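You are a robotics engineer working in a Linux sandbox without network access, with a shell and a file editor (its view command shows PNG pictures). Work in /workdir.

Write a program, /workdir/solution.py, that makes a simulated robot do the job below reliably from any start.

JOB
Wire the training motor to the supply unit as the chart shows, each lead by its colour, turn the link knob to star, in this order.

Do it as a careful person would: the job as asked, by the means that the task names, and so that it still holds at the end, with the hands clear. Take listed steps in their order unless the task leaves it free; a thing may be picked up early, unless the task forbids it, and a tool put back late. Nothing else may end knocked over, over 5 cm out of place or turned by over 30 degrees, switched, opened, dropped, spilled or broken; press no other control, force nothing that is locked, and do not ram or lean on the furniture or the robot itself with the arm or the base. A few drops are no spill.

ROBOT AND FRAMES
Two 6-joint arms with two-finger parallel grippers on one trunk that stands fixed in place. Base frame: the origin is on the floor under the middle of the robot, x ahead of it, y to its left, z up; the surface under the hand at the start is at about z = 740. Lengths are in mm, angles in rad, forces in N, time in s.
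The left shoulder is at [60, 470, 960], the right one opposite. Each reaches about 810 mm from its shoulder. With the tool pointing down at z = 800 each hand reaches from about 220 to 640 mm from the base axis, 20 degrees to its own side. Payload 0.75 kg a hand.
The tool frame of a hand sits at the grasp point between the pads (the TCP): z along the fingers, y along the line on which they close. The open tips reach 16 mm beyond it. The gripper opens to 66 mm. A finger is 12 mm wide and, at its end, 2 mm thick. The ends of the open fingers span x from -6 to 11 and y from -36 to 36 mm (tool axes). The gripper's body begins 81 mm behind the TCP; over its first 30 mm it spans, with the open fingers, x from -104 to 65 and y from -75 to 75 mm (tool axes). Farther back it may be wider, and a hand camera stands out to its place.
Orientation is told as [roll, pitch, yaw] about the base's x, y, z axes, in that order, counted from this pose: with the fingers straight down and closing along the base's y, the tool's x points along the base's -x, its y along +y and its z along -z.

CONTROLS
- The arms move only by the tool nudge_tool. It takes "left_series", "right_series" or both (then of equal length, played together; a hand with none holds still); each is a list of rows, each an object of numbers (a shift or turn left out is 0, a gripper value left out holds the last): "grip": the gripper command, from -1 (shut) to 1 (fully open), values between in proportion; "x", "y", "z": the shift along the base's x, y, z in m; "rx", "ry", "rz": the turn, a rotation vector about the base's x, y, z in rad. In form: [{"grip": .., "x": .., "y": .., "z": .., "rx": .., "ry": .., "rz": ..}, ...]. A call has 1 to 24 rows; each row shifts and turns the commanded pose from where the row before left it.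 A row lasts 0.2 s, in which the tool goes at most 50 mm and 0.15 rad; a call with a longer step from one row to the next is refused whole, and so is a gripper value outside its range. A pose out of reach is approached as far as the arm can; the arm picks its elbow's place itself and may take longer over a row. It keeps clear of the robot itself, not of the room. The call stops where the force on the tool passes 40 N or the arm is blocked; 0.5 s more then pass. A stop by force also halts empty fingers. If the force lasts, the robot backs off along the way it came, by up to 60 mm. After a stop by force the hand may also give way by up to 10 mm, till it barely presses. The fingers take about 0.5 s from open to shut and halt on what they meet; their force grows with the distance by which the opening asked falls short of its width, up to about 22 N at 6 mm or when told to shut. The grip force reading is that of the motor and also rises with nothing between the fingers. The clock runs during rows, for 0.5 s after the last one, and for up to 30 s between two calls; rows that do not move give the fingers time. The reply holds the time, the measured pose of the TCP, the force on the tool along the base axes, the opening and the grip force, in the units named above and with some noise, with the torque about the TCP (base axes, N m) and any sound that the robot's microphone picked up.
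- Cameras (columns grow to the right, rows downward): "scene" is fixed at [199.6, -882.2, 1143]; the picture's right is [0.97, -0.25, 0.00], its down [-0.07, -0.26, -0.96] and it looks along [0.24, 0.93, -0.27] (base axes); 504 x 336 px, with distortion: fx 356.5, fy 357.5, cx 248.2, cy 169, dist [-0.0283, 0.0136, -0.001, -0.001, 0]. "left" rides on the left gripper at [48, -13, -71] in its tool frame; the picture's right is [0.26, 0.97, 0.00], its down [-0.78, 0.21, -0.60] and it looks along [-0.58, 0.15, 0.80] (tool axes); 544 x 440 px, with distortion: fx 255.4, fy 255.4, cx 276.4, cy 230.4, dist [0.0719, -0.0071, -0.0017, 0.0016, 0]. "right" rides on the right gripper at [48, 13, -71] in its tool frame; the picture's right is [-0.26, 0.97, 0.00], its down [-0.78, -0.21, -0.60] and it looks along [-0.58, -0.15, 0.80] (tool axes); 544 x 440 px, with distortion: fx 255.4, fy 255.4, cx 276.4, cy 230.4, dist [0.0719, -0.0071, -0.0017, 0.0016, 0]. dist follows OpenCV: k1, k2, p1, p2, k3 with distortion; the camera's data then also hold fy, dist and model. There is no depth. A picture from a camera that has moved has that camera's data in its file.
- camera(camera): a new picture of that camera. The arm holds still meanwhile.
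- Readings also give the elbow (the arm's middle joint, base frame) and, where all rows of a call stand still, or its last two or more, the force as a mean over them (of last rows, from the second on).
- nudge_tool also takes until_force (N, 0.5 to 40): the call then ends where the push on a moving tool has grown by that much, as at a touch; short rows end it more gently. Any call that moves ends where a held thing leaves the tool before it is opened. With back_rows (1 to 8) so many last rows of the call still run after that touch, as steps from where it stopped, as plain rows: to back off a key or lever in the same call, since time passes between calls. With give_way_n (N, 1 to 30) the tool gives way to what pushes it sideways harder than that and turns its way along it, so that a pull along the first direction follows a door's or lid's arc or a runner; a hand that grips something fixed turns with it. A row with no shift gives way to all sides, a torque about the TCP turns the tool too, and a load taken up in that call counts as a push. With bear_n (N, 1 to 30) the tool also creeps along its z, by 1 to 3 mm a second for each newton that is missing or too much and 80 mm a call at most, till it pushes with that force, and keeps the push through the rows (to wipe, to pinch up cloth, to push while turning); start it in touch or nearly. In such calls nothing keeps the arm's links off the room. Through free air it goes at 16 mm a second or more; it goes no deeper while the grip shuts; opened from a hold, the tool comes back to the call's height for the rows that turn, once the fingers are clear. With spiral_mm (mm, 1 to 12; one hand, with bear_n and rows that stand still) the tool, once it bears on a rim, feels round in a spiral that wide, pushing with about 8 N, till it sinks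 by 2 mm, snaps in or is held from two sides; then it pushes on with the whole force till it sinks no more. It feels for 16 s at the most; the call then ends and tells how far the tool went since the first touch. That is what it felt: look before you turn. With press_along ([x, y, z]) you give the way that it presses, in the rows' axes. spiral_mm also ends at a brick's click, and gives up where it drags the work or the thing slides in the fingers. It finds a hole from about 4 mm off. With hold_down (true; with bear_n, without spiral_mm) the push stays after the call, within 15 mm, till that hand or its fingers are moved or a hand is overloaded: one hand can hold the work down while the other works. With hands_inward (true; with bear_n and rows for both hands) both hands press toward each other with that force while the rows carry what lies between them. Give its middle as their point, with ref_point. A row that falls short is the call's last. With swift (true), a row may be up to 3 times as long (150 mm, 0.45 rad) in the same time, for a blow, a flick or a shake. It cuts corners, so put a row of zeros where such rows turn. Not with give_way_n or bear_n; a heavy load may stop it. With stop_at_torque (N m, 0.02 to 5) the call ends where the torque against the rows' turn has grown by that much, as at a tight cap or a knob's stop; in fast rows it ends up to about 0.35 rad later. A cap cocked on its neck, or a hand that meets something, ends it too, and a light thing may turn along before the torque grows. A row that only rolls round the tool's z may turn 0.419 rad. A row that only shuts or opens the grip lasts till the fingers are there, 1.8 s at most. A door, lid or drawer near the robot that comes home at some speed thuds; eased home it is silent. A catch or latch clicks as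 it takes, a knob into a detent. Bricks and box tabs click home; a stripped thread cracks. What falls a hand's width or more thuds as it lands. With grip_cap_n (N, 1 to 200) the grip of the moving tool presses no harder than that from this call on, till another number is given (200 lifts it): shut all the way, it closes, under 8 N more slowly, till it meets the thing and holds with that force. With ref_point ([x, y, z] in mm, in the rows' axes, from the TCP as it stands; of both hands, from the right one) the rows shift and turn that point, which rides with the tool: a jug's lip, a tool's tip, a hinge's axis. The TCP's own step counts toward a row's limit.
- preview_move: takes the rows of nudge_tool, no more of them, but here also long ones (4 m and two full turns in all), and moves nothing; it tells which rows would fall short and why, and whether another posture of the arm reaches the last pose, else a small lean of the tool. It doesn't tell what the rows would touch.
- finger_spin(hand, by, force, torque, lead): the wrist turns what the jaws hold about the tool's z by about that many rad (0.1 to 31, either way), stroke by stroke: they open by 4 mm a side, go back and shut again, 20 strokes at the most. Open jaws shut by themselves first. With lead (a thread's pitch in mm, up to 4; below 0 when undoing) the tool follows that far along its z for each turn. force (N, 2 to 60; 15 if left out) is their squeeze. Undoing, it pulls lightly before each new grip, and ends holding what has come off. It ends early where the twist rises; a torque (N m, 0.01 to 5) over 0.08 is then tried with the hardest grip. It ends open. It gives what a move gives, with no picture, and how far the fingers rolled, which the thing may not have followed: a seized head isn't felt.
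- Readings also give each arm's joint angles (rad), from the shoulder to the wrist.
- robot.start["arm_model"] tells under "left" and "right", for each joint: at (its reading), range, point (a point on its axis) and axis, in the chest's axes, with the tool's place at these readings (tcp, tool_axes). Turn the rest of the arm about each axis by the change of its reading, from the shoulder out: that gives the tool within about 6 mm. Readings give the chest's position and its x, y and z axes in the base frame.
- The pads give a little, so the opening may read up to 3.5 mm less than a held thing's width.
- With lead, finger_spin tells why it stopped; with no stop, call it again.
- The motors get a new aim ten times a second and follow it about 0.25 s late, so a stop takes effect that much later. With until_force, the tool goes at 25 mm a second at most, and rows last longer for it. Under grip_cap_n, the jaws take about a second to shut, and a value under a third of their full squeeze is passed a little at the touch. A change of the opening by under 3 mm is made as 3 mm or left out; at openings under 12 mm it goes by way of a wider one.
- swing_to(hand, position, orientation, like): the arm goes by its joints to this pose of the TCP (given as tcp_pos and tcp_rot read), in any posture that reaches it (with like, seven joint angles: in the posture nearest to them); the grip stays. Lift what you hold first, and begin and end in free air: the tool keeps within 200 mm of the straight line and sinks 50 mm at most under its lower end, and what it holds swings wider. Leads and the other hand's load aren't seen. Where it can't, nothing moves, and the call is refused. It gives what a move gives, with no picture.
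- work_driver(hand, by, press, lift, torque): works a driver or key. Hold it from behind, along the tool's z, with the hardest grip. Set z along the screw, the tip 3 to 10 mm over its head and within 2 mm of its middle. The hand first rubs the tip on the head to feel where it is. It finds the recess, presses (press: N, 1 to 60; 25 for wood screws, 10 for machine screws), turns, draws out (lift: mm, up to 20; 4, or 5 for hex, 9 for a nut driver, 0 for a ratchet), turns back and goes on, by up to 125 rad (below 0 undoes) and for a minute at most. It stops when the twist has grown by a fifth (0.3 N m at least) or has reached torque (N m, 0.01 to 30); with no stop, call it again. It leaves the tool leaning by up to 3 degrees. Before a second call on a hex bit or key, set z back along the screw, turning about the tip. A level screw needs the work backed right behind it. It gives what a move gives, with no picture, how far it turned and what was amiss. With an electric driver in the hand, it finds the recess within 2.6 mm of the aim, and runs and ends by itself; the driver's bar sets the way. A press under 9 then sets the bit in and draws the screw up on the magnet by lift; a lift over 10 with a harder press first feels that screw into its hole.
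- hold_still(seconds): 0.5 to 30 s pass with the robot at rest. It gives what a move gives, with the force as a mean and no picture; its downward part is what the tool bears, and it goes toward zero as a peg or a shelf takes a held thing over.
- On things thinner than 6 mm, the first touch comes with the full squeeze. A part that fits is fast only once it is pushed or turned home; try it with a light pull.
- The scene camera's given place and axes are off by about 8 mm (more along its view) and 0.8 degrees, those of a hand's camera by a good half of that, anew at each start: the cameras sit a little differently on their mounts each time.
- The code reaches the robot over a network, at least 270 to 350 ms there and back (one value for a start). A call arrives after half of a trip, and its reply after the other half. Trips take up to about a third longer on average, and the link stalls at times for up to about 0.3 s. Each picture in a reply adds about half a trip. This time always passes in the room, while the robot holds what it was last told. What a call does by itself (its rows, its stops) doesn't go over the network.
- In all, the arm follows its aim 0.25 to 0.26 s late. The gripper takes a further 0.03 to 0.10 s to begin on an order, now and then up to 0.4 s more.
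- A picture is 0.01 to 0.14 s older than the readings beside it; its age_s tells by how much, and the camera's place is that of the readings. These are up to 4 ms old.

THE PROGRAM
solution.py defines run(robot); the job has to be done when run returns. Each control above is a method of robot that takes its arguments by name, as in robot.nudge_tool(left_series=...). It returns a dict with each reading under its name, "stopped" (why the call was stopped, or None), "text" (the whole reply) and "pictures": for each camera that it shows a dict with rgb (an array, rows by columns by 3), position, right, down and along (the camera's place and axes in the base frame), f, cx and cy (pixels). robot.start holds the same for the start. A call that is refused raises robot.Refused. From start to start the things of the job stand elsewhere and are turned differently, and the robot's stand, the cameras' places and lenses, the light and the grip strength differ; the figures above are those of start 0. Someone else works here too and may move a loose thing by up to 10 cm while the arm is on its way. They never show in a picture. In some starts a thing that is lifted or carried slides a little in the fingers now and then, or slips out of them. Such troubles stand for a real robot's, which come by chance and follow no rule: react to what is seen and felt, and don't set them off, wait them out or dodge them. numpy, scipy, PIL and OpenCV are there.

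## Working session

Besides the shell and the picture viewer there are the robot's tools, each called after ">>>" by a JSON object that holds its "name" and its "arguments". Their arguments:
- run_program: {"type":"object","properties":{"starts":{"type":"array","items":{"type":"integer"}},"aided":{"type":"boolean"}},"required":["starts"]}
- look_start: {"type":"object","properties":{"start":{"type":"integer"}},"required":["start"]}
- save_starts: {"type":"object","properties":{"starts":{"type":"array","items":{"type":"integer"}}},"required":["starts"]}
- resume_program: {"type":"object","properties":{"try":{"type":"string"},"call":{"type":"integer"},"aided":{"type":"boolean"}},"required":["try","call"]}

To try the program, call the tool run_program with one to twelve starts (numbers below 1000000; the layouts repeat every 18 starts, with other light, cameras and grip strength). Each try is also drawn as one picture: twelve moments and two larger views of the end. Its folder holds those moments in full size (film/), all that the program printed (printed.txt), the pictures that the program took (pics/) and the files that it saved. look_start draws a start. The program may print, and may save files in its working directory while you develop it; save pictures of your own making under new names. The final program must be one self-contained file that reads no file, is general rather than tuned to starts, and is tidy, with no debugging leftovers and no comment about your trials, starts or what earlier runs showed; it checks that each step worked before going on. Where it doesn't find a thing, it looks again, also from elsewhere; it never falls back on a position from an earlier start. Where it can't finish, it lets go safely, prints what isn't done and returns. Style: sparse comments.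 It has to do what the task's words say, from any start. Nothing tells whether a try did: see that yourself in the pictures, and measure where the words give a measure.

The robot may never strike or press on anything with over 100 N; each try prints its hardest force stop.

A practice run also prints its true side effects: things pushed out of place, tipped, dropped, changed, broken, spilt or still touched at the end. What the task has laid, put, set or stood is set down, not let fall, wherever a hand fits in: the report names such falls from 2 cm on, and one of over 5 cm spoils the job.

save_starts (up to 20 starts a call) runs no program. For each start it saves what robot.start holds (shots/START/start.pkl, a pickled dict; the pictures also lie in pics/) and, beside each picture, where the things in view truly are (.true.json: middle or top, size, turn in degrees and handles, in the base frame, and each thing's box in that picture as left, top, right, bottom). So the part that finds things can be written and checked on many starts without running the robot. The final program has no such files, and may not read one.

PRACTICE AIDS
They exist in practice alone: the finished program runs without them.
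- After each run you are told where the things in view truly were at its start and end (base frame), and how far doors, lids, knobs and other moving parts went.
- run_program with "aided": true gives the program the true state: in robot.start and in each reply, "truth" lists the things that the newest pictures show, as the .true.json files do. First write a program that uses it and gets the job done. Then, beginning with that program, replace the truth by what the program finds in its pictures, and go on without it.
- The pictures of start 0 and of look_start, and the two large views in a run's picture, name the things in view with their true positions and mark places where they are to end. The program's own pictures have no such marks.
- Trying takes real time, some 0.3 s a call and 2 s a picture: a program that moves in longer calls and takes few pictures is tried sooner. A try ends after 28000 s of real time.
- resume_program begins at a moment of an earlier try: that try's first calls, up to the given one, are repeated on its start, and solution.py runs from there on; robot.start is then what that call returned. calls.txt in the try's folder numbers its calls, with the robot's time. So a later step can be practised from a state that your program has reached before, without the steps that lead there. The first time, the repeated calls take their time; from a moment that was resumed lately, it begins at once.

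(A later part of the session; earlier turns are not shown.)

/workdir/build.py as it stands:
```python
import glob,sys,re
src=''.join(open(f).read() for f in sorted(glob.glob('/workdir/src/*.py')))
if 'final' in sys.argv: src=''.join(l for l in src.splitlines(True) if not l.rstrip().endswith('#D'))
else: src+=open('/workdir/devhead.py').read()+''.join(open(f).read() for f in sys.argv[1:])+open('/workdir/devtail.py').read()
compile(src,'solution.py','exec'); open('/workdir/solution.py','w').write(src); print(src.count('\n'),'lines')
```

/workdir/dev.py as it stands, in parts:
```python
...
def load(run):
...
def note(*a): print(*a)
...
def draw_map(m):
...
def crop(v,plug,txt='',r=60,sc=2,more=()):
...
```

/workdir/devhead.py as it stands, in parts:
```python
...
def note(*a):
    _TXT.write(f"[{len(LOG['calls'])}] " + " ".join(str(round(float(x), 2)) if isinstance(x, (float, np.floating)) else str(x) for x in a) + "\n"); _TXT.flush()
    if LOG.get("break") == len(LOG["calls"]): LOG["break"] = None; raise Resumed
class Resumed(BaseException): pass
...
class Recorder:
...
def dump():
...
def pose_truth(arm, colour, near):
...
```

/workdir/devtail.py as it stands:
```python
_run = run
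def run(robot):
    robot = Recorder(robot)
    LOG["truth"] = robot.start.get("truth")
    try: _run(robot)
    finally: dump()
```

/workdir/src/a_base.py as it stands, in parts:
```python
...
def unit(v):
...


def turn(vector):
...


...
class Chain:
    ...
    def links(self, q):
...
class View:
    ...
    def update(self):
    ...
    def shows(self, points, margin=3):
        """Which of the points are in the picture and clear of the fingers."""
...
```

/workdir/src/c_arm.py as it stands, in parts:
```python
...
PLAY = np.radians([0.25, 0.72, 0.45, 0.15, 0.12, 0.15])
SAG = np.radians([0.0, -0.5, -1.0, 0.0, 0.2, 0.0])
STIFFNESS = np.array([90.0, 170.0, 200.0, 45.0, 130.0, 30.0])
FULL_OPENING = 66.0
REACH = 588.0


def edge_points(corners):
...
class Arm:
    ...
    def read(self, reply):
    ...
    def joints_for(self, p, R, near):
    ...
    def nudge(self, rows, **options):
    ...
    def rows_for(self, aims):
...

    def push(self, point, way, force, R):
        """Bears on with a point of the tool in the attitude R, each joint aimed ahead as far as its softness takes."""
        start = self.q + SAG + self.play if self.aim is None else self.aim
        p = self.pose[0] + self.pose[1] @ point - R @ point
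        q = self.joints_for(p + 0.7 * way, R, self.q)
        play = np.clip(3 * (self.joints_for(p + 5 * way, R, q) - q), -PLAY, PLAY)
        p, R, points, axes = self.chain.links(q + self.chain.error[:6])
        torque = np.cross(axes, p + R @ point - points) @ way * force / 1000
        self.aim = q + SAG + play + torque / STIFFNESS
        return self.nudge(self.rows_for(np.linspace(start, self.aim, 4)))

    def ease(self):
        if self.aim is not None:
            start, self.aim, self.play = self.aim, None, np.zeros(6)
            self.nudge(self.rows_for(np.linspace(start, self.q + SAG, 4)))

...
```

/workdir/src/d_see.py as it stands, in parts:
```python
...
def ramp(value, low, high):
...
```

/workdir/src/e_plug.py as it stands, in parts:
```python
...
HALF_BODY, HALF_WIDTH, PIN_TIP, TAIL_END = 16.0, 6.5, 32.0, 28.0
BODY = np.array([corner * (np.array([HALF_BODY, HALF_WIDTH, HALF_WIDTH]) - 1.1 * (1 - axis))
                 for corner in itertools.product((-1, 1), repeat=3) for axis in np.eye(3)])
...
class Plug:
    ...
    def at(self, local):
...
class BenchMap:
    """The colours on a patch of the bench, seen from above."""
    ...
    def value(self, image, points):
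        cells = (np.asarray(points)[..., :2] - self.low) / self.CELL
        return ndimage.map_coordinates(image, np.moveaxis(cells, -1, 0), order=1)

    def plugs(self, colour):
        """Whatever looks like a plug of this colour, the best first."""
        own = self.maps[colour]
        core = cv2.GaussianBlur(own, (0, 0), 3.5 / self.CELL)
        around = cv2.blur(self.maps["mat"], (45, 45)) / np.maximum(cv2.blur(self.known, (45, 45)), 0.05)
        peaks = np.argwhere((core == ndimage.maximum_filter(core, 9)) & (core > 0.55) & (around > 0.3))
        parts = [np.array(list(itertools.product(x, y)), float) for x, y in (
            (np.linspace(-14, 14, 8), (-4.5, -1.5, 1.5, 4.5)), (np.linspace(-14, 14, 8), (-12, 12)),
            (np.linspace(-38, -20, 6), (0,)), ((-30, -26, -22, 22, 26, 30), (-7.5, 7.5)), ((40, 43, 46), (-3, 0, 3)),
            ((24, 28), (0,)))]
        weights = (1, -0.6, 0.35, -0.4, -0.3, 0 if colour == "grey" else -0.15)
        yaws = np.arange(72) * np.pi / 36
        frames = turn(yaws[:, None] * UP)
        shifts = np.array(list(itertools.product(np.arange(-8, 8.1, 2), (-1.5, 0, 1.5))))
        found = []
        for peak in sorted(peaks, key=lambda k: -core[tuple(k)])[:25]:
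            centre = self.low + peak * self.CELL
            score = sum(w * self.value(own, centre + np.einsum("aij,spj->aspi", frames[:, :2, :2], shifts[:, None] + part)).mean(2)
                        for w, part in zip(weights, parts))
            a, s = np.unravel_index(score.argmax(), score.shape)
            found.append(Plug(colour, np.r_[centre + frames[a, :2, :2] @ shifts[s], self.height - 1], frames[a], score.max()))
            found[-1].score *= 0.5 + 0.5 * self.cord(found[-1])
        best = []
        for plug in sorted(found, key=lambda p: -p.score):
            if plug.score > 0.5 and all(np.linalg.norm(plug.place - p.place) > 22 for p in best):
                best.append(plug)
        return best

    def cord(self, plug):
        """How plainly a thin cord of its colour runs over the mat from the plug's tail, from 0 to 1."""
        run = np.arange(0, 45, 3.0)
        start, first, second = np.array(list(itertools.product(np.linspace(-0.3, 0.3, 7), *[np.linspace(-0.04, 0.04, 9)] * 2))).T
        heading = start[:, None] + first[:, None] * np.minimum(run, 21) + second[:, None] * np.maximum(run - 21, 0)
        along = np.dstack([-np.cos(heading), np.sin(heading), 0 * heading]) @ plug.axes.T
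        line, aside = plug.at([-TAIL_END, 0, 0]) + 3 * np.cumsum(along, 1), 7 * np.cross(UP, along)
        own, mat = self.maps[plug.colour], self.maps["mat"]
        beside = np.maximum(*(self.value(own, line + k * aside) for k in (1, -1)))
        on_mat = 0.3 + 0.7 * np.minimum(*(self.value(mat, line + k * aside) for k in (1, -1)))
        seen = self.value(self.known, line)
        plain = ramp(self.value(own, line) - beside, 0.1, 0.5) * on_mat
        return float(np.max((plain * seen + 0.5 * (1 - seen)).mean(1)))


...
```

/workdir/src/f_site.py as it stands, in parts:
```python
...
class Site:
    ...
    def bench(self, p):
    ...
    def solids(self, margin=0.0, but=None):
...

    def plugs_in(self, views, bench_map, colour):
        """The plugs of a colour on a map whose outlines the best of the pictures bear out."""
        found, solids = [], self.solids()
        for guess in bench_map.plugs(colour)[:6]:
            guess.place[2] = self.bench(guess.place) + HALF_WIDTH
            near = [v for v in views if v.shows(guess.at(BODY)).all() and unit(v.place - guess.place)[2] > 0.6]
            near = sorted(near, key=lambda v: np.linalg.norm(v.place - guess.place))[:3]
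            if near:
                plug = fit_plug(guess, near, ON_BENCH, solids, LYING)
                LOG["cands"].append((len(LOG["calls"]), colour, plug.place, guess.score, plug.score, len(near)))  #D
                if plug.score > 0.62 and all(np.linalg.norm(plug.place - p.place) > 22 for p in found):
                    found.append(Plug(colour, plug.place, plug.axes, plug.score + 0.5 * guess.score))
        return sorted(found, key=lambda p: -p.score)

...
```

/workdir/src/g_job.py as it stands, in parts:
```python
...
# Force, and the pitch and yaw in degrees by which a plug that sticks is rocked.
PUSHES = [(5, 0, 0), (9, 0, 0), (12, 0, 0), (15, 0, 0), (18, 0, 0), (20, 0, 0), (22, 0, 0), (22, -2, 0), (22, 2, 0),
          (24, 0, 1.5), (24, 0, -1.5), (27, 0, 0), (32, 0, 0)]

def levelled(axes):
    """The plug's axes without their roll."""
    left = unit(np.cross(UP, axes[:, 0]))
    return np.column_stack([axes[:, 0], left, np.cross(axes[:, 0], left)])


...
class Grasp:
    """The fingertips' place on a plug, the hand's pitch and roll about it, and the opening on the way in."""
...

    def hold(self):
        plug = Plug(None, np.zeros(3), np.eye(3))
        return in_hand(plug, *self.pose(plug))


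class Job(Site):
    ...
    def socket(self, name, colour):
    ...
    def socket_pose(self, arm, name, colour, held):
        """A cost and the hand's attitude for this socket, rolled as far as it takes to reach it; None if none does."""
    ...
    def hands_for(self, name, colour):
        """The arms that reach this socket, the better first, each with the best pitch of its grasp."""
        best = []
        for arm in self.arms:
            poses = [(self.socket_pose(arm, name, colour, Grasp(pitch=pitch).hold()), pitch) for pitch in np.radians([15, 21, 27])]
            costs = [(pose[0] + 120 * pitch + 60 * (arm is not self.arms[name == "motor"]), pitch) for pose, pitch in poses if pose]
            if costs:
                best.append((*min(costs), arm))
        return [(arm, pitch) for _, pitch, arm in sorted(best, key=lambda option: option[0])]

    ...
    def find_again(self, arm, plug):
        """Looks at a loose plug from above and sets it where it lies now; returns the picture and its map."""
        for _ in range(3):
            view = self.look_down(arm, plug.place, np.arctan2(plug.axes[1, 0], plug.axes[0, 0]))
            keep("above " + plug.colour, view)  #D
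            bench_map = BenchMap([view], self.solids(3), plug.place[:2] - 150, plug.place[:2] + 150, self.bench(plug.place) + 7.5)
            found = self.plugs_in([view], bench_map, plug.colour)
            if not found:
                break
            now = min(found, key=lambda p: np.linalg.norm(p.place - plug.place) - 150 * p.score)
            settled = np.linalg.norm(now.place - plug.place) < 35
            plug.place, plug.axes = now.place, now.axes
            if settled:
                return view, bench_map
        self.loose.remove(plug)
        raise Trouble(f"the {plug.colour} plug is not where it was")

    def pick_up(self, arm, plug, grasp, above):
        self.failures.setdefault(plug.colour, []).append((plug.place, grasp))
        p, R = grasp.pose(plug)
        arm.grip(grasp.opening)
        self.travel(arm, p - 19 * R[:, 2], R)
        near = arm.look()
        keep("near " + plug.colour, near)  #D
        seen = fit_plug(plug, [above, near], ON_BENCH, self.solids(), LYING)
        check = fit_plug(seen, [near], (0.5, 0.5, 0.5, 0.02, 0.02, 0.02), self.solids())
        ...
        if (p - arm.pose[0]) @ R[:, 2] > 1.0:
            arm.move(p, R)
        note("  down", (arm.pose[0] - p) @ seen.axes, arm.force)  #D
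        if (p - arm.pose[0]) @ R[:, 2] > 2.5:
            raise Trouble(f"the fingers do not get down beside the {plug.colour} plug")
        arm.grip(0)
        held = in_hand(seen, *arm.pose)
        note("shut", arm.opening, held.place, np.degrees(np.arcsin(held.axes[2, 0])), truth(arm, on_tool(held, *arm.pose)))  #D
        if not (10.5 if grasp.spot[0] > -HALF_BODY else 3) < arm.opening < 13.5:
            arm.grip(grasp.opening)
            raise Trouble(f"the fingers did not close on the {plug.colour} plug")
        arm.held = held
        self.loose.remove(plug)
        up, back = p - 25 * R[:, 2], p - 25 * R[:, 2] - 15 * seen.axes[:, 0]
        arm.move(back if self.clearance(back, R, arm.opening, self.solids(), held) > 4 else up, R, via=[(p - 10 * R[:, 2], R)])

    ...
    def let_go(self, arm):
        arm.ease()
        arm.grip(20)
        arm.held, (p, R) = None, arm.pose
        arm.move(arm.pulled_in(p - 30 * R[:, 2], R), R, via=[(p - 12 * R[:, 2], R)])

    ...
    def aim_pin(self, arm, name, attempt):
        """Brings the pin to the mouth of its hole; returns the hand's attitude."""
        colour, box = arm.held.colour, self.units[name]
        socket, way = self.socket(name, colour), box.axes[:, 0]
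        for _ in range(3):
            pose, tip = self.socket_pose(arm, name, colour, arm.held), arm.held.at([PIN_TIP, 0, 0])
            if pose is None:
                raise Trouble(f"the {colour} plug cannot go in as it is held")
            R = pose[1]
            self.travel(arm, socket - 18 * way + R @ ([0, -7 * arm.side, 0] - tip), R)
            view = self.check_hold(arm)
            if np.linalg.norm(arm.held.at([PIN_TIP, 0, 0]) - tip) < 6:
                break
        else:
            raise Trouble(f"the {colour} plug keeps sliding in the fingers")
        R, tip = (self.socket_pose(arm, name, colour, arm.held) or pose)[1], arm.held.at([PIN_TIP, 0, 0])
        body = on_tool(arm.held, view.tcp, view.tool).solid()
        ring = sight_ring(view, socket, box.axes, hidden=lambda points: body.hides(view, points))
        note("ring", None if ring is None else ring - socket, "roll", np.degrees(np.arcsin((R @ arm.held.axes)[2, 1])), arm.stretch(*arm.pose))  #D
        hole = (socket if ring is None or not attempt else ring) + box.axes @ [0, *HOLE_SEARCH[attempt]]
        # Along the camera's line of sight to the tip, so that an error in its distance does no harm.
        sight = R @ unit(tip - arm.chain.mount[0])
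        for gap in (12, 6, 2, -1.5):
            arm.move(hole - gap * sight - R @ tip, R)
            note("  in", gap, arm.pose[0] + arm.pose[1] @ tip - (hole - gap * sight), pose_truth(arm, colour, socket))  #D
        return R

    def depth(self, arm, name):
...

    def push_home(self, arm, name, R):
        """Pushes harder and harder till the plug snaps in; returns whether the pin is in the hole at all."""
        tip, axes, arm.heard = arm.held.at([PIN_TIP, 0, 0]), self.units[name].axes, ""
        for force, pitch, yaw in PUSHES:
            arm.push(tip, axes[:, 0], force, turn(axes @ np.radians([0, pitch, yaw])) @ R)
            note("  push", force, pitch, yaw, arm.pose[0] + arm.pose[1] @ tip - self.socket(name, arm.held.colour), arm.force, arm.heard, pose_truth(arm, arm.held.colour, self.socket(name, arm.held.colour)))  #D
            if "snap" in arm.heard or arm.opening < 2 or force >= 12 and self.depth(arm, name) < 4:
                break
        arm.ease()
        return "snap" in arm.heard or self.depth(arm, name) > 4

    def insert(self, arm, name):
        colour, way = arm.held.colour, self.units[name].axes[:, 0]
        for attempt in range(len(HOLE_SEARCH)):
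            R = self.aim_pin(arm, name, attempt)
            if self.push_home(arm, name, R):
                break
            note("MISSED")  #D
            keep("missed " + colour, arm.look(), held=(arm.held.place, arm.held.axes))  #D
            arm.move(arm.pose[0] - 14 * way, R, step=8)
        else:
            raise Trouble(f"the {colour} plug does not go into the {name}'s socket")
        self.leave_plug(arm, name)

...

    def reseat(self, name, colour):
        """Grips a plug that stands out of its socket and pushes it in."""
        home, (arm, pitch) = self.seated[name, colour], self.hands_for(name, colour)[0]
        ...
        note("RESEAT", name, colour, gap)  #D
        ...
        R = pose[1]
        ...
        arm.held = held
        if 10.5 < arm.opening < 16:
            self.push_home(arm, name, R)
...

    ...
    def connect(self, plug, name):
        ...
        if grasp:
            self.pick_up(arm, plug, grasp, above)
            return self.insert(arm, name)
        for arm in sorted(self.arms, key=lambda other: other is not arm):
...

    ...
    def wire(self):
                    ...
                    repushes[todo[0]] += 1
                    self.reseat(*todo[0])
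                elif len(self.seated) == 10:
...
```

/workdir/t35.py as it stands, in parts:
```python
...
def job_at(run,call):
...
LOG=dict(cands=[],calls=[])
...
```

View /workdir/v/a.png

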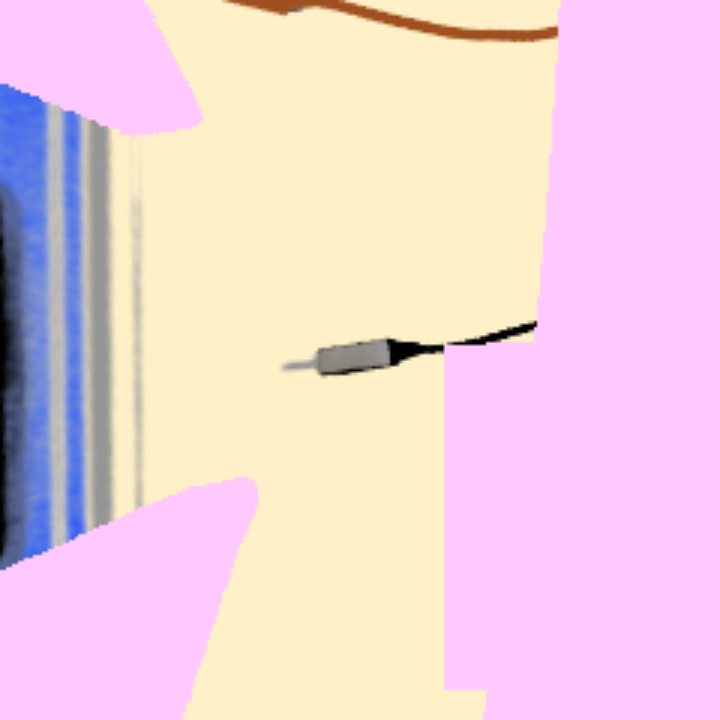

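```bash
cd /workdir && python - <<'EOF'
s=open('src/c_arm.py').read()
a=s.index('    def push('); b=s.index('    def ease(')
s=s[:a]+'''    def push(self, point, way, force, R):
        """Slides a point of the tool on with this force and attitude, each joint aimed ahead as far as its softness takes."""
        start = self.q + SAG + self.play if self.aim is None else self.aim
        p = self.pose[0] + self.pose[1] @ point - R @ point
        q = self.joints_for(p + 0.7 * way, R, self.q)
        idle = q + SAG + np.clip(3 * (self.joints_for(p + 5 * way, R, q) - q), -PLAY, PLAY)
        p, R, points, axes = self.chain.links(q + self.chain.error[:6])
        full = idle + np.cross(axes, p + R @ point - points) @ force / 1000 / STIFFNESS
        lead = np.linalg.norm(self.chain.pose(full)[0] - self.chain.pose(self.q)[0])
        # An aim that leads too far is not kept between calls, so such a push is a pulse.
        self.aim = full if lead < LONGEST_LEAD else idle + (full - idle) * 0.85 * LONGEST_LEAD / lead
        return self.nudge(self.rows_for([*np.linspace(start, full, 4), *[full, full, self.aim] * bool(lead >= LONGEST_LEAD)]))

'''+s[b:]
s=s.replace('REACH = 588.0\n','REACH = 588.0\nLONGEST_LEAD = 88.0\n')
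open('src/c_arm.py','w').write(s)

s=open('src/g_job.py').read()
a=s.index('PUSHES = '); b=s.index('def levelled')
s=s[:a]+'''PUSHES = [(5, 0, 0), (9, 0, 0), (12, 0, 0), (15, -0.7, 0), (18, -0.7, 0), (21, -0.7, 0), (22, -2.5, 0), (24, -1, 0), (24, 1, 0),
          (26, -1, 1.5), (26, -1, -1.5), (29, -2, 0), (33, -1, 0)]


'''+s[b:]
a=s.index('    def push_home('); b=s.index('    def insert(')
s=s[:a]+'''    def push_home(self, arm, name, R):
        """Pushes harder and harder till the plug snaps in; returns whether the pin is in the hole at all."""
        tip, axes, arm.heard = arm.held.at([PIN_TIP, 0, 0]), self.units[name].axes, ""
        line, aside = None, np.zeros(2)
        for force, pitch, yaw in PUSHES:
            arm.push(tip, axes[:, 0], axes @ [force, *aside], turn(axes @ np.radians([0, pitch, yaw])) @ R)
            note("  push", force, pitch, yaw, aside, arm.pose[0] + arm.pose[1] @ tip - self.socket(name, arm.held.colour), arm.force, arm.heard, pose_truth(arm, arm.held.colour, self.socket(name, arm.held.colour)))  #D
            if "snap" in arm.heard or arm.opening < 2 or force >= 12 and self.depth(arm, name) < 4:
                break
            # A hand that drifts off the hole's line loads the pin from the side, and jams it.
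            across = (arm.pose[0] + arm.pose[1] @ tip) @ axes[:, 1:]
            line = across if line is None or self.depth(arm, name) < 5 else line
            aside = np.clip(0.5 * aside + 2.5 * (line - across), -5, 5)
        arm.ease()
        return "snap" in arm.heard or self.depth(arm, name) > 4

'''+s[b:]
s=s.replace('''    def hold(self):
        plug = Plug(None, np.zeros(3), np.eye(3))''','''    def hold(self, colour):
        plug = Plug(colour, np.zeros(3), np.eye(3))''')
s=s.replace('Grasp(pitch=pitch).hold()','Grasp(pitch=pitch).hold(colour)')
s=s.replace('''    def pick_up(self, arm, plug, grasp, above):''','''    def pick_up(self, arm, plug, grasp, above, squarely):''')
s=s.replace('''        if not (10.5 if grasp.spot[0] > -HALF_BODY else 3) < arm.opening < 13.5:''','''        if not (10.5 < arm.opening < 13.5 if squarely else 3 < arm.opening < 18):''')
s=s.replace('''            self.pick_up(arm, plug, grasp, above)
            return self.insert''','''            self.pick_up(arm, plug, grasp, above, True)
            return self.insert''')
s=s.replace('''                self.pick_up(arm, plug, grasp, above)
''','''                self.pick_up(arm, plug, grasp, above, False)
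''')
a=s.index('    def reseat('); b=s.index('        R = pose[1]\n        p = home.at([-gap')
s=s[:a]+'''    def reseat(self, name, colour, attempt):
        """Grips a plug that stands out of its socket and pushes it in."""
        home, gap = self.seated.pop((name, colour)), self.standing_out[name, colour]
        hands = sorted(self.hands_for(name, colour), key=lambda hand: abs(hand[0].chain.points[1, 1] - home.place[1]))
        arm, pitch = hands[attempt // 2 % len(hands)]
        held = Grasp(pitch=pitch).hold(colour)
        pose = self.socket_pose(arm, name, colour, held)
        self.seated[name, colour] = home
        note("RESEAT", name, colour, gap, arm.hand)  #D
'''+s[b:]
s=s.replace('if 10.5 < arm.opening < 16:','if 10.5 < arm.opening < 18:')
s=s.replace('''                    self.reseat(*todo[0])''','''                    self.reseat(*todo[0], repushes[todo[0]] - 1)''')
s=s.replace('''            arm.ease()
            for release in''','''            arm.ease()
            if arm.opening < 2:
                arm.held = None
            for release in''')
s=s.replace('''            found = self.plugs_in([view], bench_map, plug.colour)
''','''            found = self.plugs_in([view], bench_map, plug.colour, plug)
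''')
open('src/g_job.py','w').write(s)

s=open('src/f_site.py').read()
s=s.replace('''    def plugs_in(self, views, bench_map, colour):''','''    def plugs_in(self, views, bench_map, colour, expected=None):''')
s=s.replace('''        for guess in bench_map.plugs(colour)[:6]:''','''        for guess in bench_map.plugs(colour)[:6] + ([Plug(colour, expected.place, expected.axes)] if expected else []):''')
open('src/f_site.py','w').write(s)

s=open('src/e_plug.py').read()
s=s.replace('''        own = self.maps[colour]
        core = cv2.GaussianBlur(own, (0, 0), 3.5 / self.CELL)''','''        own = self.maps[colour]
        # Glare turns a black plug's flat top grey, but not its round tail.
        top = own + 0.9 * self.maps["grey"] * (colour == "black")
        core = cv2.GaussianBlur(top, (0, 0), 3.5 / self.CELL)''')
s=s.replace('''            score = sum(w * self.value(own, centre + np.einsum("aij,spj->aspi", frames[:, :2, :2], shifts[:, None] + part)).mean(2)
                        for w, part in zip(weights, parts))''','''            spots = [centre + np.einsum("aij,spj->aspi", frames[:, :2, :2], shifts[:, None] + part) for part in parts]
            score = sum(w * self.value(image, at).mean(2) for w, image, at in zip(weights, [top, top] + 4 * [own], spots))''')
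s=s.replace('''            found[-1].score *= 0.5 + 0.5 * self.cord(found[-1])
''','''            found[-1].score *= (0.5 + 0.5 * self.cord(found[-1])) * self.tail_matches(found[-1])
''')
s=s.replace('''    def cord(self, plug):''','''    def tail_matches(self, plug):
        """Tells black from grey by the tail, from 0 to 1."""
        spots = plug.at([[x, y, 0] for x in np.arange(-34, -18, 2) for y in (-1, 1)])
        blacker = np.mean(self.value(self.maps["black"] - self.maps["grey"], spots))
        return float(ramp({"black": blacker, "grey": -blacker}.get(plug.colour, 1), -0.2, 0.1))

    def cord(self, plug):''')
open('src/e_plug.py','w').write(s)
open('devtail.py','w').write('''_run = run
def run(robot):
    robot = Recorder(robot)
    LOG["truth"] = robot.start.get("truth")
    try: _run(robot)
    except Exception:
        import traceback; note("CRASH", traceback.format_exc()); print("CRASH")
    finally: dump()
''')
EOF
python t35.py; cat t25.py | head -30
```

```text
black [(array([ 535.75, -275.75,  744.42]), np.float32(0.96)), (array([ 601.25, -420.5 ,  744.42]), np.float32(0.62))]
grey [(array([ 587.25, -380.75,  744.42]), np.float32(0.94)), (array([ 454.75, -382.  ,  744.42]), np.float32(0.93)), (array([ 497.51, -382.17,  744.42]), np.float32(0.7)), (array([ 539.13, -381.9 ,  744.42]), np.float32(0.7))]
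[(array([ 535.31, -273.96,  743.49]), np.float32(1.4781944)), (array([ 600.71, -423.25,  745.62]), np.float32(1.1592858))] [(0, 'black', array([ 535.31, -273.96,  743.49]), np.float32(0.95638865), 1.0, 1), (0, 'black', array([ 600.71, -423.25,  745.62]), np.float32(0.6229195), 0.8478260869565217, 1)]
[89 83 76] [205 179 135] [225 197 147]
exec(open('dev.py').read())
for d in sorted(glob.glob('runs/*')):
    try: D=pickle.load(open(d+'/log.pkl','rb'))
    except Exception as e: continue
    if 'calls' not in D: 
        print(d,list(D)); continue
    print(d,len(D['calls']),[(i+1,c[2].get('heard')) for i,c in enumerate(D['calls']) if isinstance(c[2],dict) and c[2].get('heard')])
```

```bash
cd /workdir && python - <<'EOF'
s=open('src/f_site.py').read()
s=s.replace("if plug.score > 0.62 and all(","if plug.score > (0.62 if guess.score else 0.9) and all(")
open('src/f_site.py','w').write(s)
EOF
cat > t36.py <<'EOF'
exec(open('t35.py').read().split("if __name__")[0])
def note(*a): pass
for run in sys.argv[1:]:
    D,V=load(run); call=min(D['states']); D,V,job=job_at(run,call)
    W=[v for v in V if v.tag in('survey','sockets') and v.call<=call]
    for v in W: v.chain.error=job.arms[v.hand=='right'].chain.error; v.update()
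    m=BenchMap(W,job.solids(4),(190,-560),(640,560),job.bench([400,0])+7.5)
    out=[]
    for col in('black','grey'):
        T=[np.array(t['centre']) for t in D['truth'] if t['name']==col+' plug']
        out.append(col+' '+' '.join(f"{p.score:.2f}{'' if min(np.linalg.norm(p.at([8,0,0])-t) for t in T)<12 else 'X'}/{m.tail_matches(p):.1f}" for p in job.plugs_in(W,m,col)))
    print(run,out)
EOF
python t36.py 020_start0 020_start1 020_start4 020_start6 020_start10 020_start13 015_start8
```

```text
020_start0 ['black 1.64/1.0 1.64/1.0', 'grey 1.62/1.0 1.59/1.0']
020_start1 ['black 1.63/1.0 1.54/1.0', 'grey 1.61/1.0 1.54/1.0 1.01X/1.0']
020_start4 ['black 1.61/1.0 1.60/1.0 0.96X/1.0 0.91X/1.0', 'grey 1.63/1.0 1.61/1.0']
020_start6 ['black 1.52/1.0 1.49/1.0', 'grey 1.59/1.0 1.58/1.0']
020_start10 ['black 1.62/1.0 1.54/1.0', 'grey 1.62/1.0 1.31X/1.0 1.23X/1.0 1.23X/1.0 1.06X/1.0']
020_start13 ['black 1.63/1.0 1.58/1.0', 'grey 1.39/1.0 1.35/1.0']
015_start8 ['black 1.62/1.0 1.58/1.0', 'grey 1.64/1.0 1.63/1.0']
```

```bash
cd /workdir && grep loose runs/020_start10/log.txt; cat > t37.py <<'EOF'
exec(open('t35.py').read().split("if __name__")[0])
def note(*a): pass
run=sys.argv[1]; col=sys.argv[2]
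D,V=load(run); call=min(D['states']); D,V,job=job_at(run,call)
W=[v for v in V if v.tag in('survey','sockets') and v.call<=call]
for v in W: v.chain.error=job.arms[v.hand=='right'].chain.error; v.update()
m=BenchMap(W,job.solids(4),(190,-560),(640,560),job.bench([400,0])+7.5)
print([(p.place.astype(int),round(float(p.score),2)) for p in m.plugs(col)])
F=job.plugs_in(W,m,col); print([(p.place.astype(int),round(float(p.score),2)) for p in F])
im=draw_map(m); im=cv2.resize(im,None,fx=1.3,fy=1.3)
ims=[]
for p in F[:5]:
    near=sorted([v for v in W if v.shows(p.at(BODY)).all() and unit(v.place-p.place)[2]>.6],key=lambda v:np.linalg.norm(v.place-p.place))
    ims.append(crop(near[0],p,f'{p.score:.2f}',58,2))
row=np.hstack(ims); out=np.zeros((im.shape[0]+row.shape[0],max(im.shape[1],row.shape[1]),3),np.uint8); out[:im.shape[0],:im.shape[1]]=im; out[im.shape[0]:,:row.shape[1]]=row
cv2.imwrite('v/a.png',out)
EOF
python t37.py 020_start10 grey
```

```text
[62] loose brown[ 434 -199]1.60 brown[386 303]1.58 black[489 300]1.62 black[ 469 -207]1.44 grey[356 -38]1.49 grey[407 460]1.30 blue[ 439 -102]1.65 blue[383 388]1.58 green[353 270]1.66 green[ 309 -231]1.66
[(array([356, -39, 747]), 1.32), (array([624, 501, 747]), 0.81), (array([600, 501, 747]), 0.78), (array([407, 462, 747]), 0.66), (array([289, 500, 747]), 0.64), (array([479, 499, 747]), 0.6), (array([253, 539, 747]), 0.59), (array([311, 499, 747]), 0.59), (array([394, 499, 747]), 0.59), (array([420, 499, 747]), 0.59), (array([524, 499, 747]), 0.59), (array([344, 498, 747]), 0.58), (array([563, 499, 747]), 0.58), (array([ 260, -279,  747]), 0.58), (array([264, 500, 747]), 0.52)]
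[(array([356, -38, 747]), 1.62), (array([407, 460, 749]), 1.31), (array([601, 503, 750]), 1.23), (array([625, 504, 750]), 1.23), (array([481, 503, 750]), 1.06)]
```

View /workdir/v/a.png

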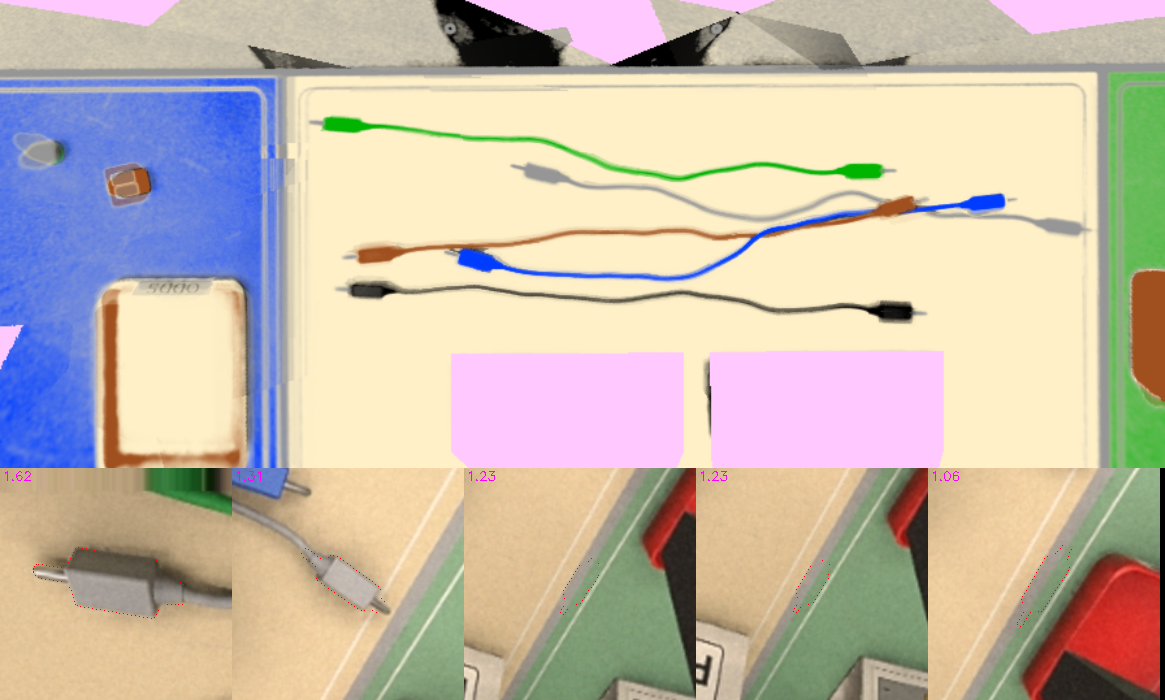

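```bash
cd /workdir && python - <<'EOF'
s=open('src/e_plug.py').read()
s=s.replace('''            found[-1].score *= (0.5 + 0.5 * self.cord(found[-1])) * self.tail_matches(found[-1])
''','''            plug = found[-1]
            plug.score *= (0.5 + 0.5 * self.cord(plug)) * self.tail_matches(plug) * (1 - 0.7 * self.stripe(plug))
''')
s=s.replace('''    def tail_matches(self, plug):''','''    def stripe(self, plug):
        """How far its colour runs straight on past both ends, as that of a line on the bench does, from 0 to 1."""
        heading = np.linspace(-0.1, 0.1, 9)[:, None, None]
        line = np.r_[-70:-20:5, 20:71:5][:, None] * np.dstack([np.cos(heading), np.sin(heading), 0 * heading])
        spots = plug.at(line + np.array([[0, y, 0] for y in (-2, 0, 2)])[:, None, None])
        along = self.value(self.maps[plug.colour] + 1 - self.known, spots)
        return float(ramp(np.percentile(along, 15, axis=-1).max(), 0.2, 0.6))

    def tail_matches(self, plug):''')
open('src/e_plug.py','w').write(s)
EOF
python t36.py 020_start1 020_start4 020_start6 020_start10 020_start13; python t35.py | head -2
python - <<'EOF'
s=open('/workdir/devhead.py').read()
s=s.replace('''    if LOG.get("break")''','''    if a[0] == "TROUBLE":
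        LOG["troubles"] = LOG.get("troubles", 0) + 1
        if LOG["troubles"] > 9: raise RuntimeError("too many troubles")
    if LOG.get("break")''')
open('/workdir/devhead.py','w').write(s)
EOF
python build.py
```

```text
020_start1 ['black 1.63/1.0 1.54/1.0', 'grey 1.61/1.0 1.54/1.0 1.01X/1.0']
020_start4 ['black 1.61/1.0 1.60/1.0 0.96X/1.0 0.91X/1.0', 'grey 1.63/1.0 1.61/1.0']
020_start6 ['black 1.52/1.0 1.49/1.0', 'grey 1.59/1.0 1.58/1.0']
020_start10 ['black 1.62/1.0 1.54/1.0', 'grey 1.62/1.0 1.23X/1.0 1.23X/1.0']
020_start13 ['black 1.63/1.0 1.58/1.0', 'grey 1.35/1.0 1.29/1.0']
black [(array([ 535.75, -275.75,  744.42]), np.float32(0.96))]
grey []
1752 lines
```

```bash
cd /workdir && python t37.py 020_start10 grey; python t37.py 020_start13 grey
```

```text
[(array([356, -39, 747]), 1.32), (array([624, 501, 747]), 0.81), (array([600, 501, 747]), 0.78), (array([253, 539, 747]), 0.59)]
[(array([356, -38, 747]), 1.62), (array([601, 503, 750]), 1.23), (array([625, 504, 750]), 1.23)]
[(array([ 320, -248,  747]), 1.2), (array([421, 246, 747]), 0.98), (array([619, 301, 747]), 0.63), (array([260, 544, 747]), 0.6), (array([ 214, -121,  747]), 0.53)]
[(array([ 320, -250,  747]), 1.35), (array([421, 246, 747]), 1.29)]
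```

View /workdir/v/a.png

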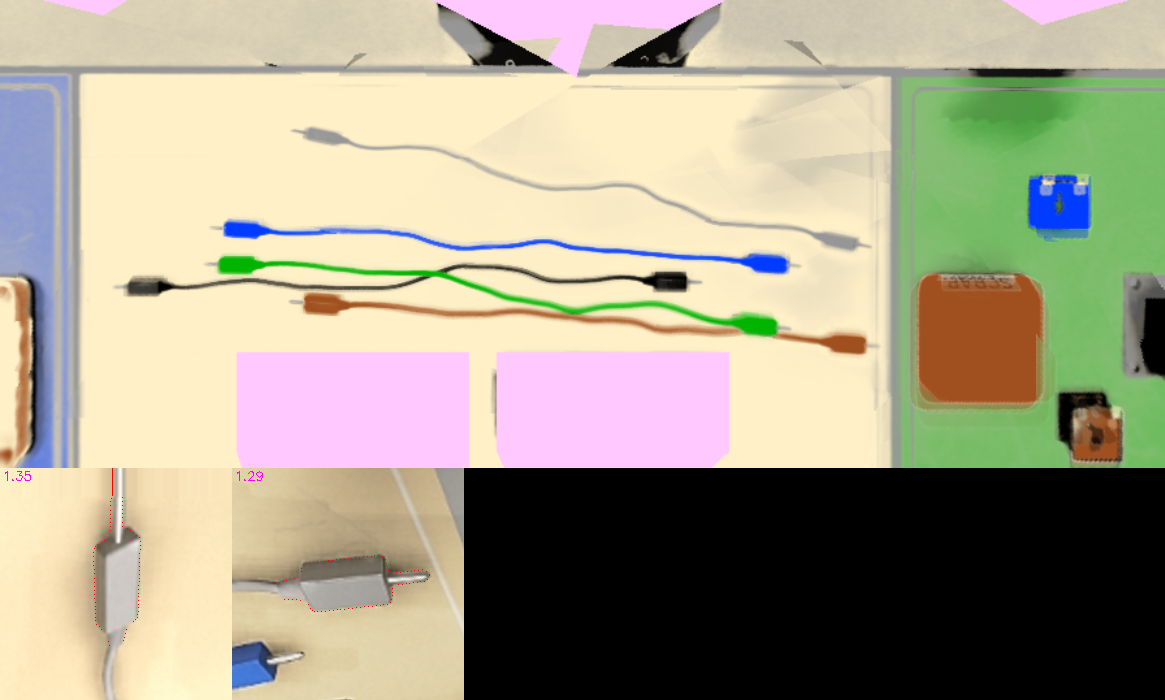

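```bash
cd /workdir && python - <<'EOF'
s=open('src/e_plug.py').read()
a=s.index('    def stripe('); b=s.index('    def tail_matches')
s=s[:a]+'''    def stripe(self, plug):
        """How plainly its colour runs straight on past both ends, as that of a line on the bench does, from 0 to 1."""
        heading = np.linspace(-0.1, 0.1, 9)[:, None, None]
        line = np.r_[-75:-37:4, 38:76:4][:, None] * np.dstack([np.cos(heading), np.sin(heading), 0 * heading])
        left, middle, right = (self.value(self.maps[plug.colour], plug.at(line + [0, y, 0])) for y in (-9, 0, 9))
        return float(ramp(np.percentile(middle - np.maximum(left, right), 15, axis=-1).max(), 0.1, 0.35))

'''+s[b:]
s=s.replace("np.moveaxis(cells, -1, 0), order=1)",'np.moveaxis(cells, -1, 0), order=1, mode="nearest")')
open('src/e_plug.py','w').write(s)
EOF
python t37.py 020_start10 grey; python t36.py 020_start1 020_start4 020_start6 020_start13;  python t35.py | head -2; python build.py
```

```text
[(array([356, -39, 747]), 1.32), (array([407, 462, 747]), 0.66), (array([289, 500, 747]), 0.64), (array([311, 499, 747]), 0.59), (array([344, 498, 747]), 0.58), (array([427, 498, 747]), 0.57), (array([507, 499, 747]), 0.56), (array([264, 500, 747]), 0.52)]
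[(array([356, -38, 747]), 1.62), (array([407, 460, 749]), 1.31), (array([309, 502, 749]), 0.94)]
020_start1 ['black 1.63/1.0 1.54/1.0', 'grey 1.61/1.0 1.54/1.0']
020_start4 ['black 1.61/1.0 1.60/1.0 0.96X/1.0', 'grey 1.63/1.0 1.61/1.0']
020_start6 ['black 1.52/1.0 1.49/1.0', 'grey 1.59/1.0 1.58/1.0']
020_start13 ['black 1.63/1.0 1.58/1.0', 'grey 1.39/1.0 1.35/1.0']
black [(array([ 535.75, -275.75,  744.42]), np.float32(0.96))]
grey [(array([ 587.25, -380.75,  744.42]), np.float32(0.94)), (array([ 454.75, -382.  ,  744.42]), np.float32(0.93)), (array([ 497.51, -382.17,  744.42]), np.float32(0.7))]
1751 lines
```

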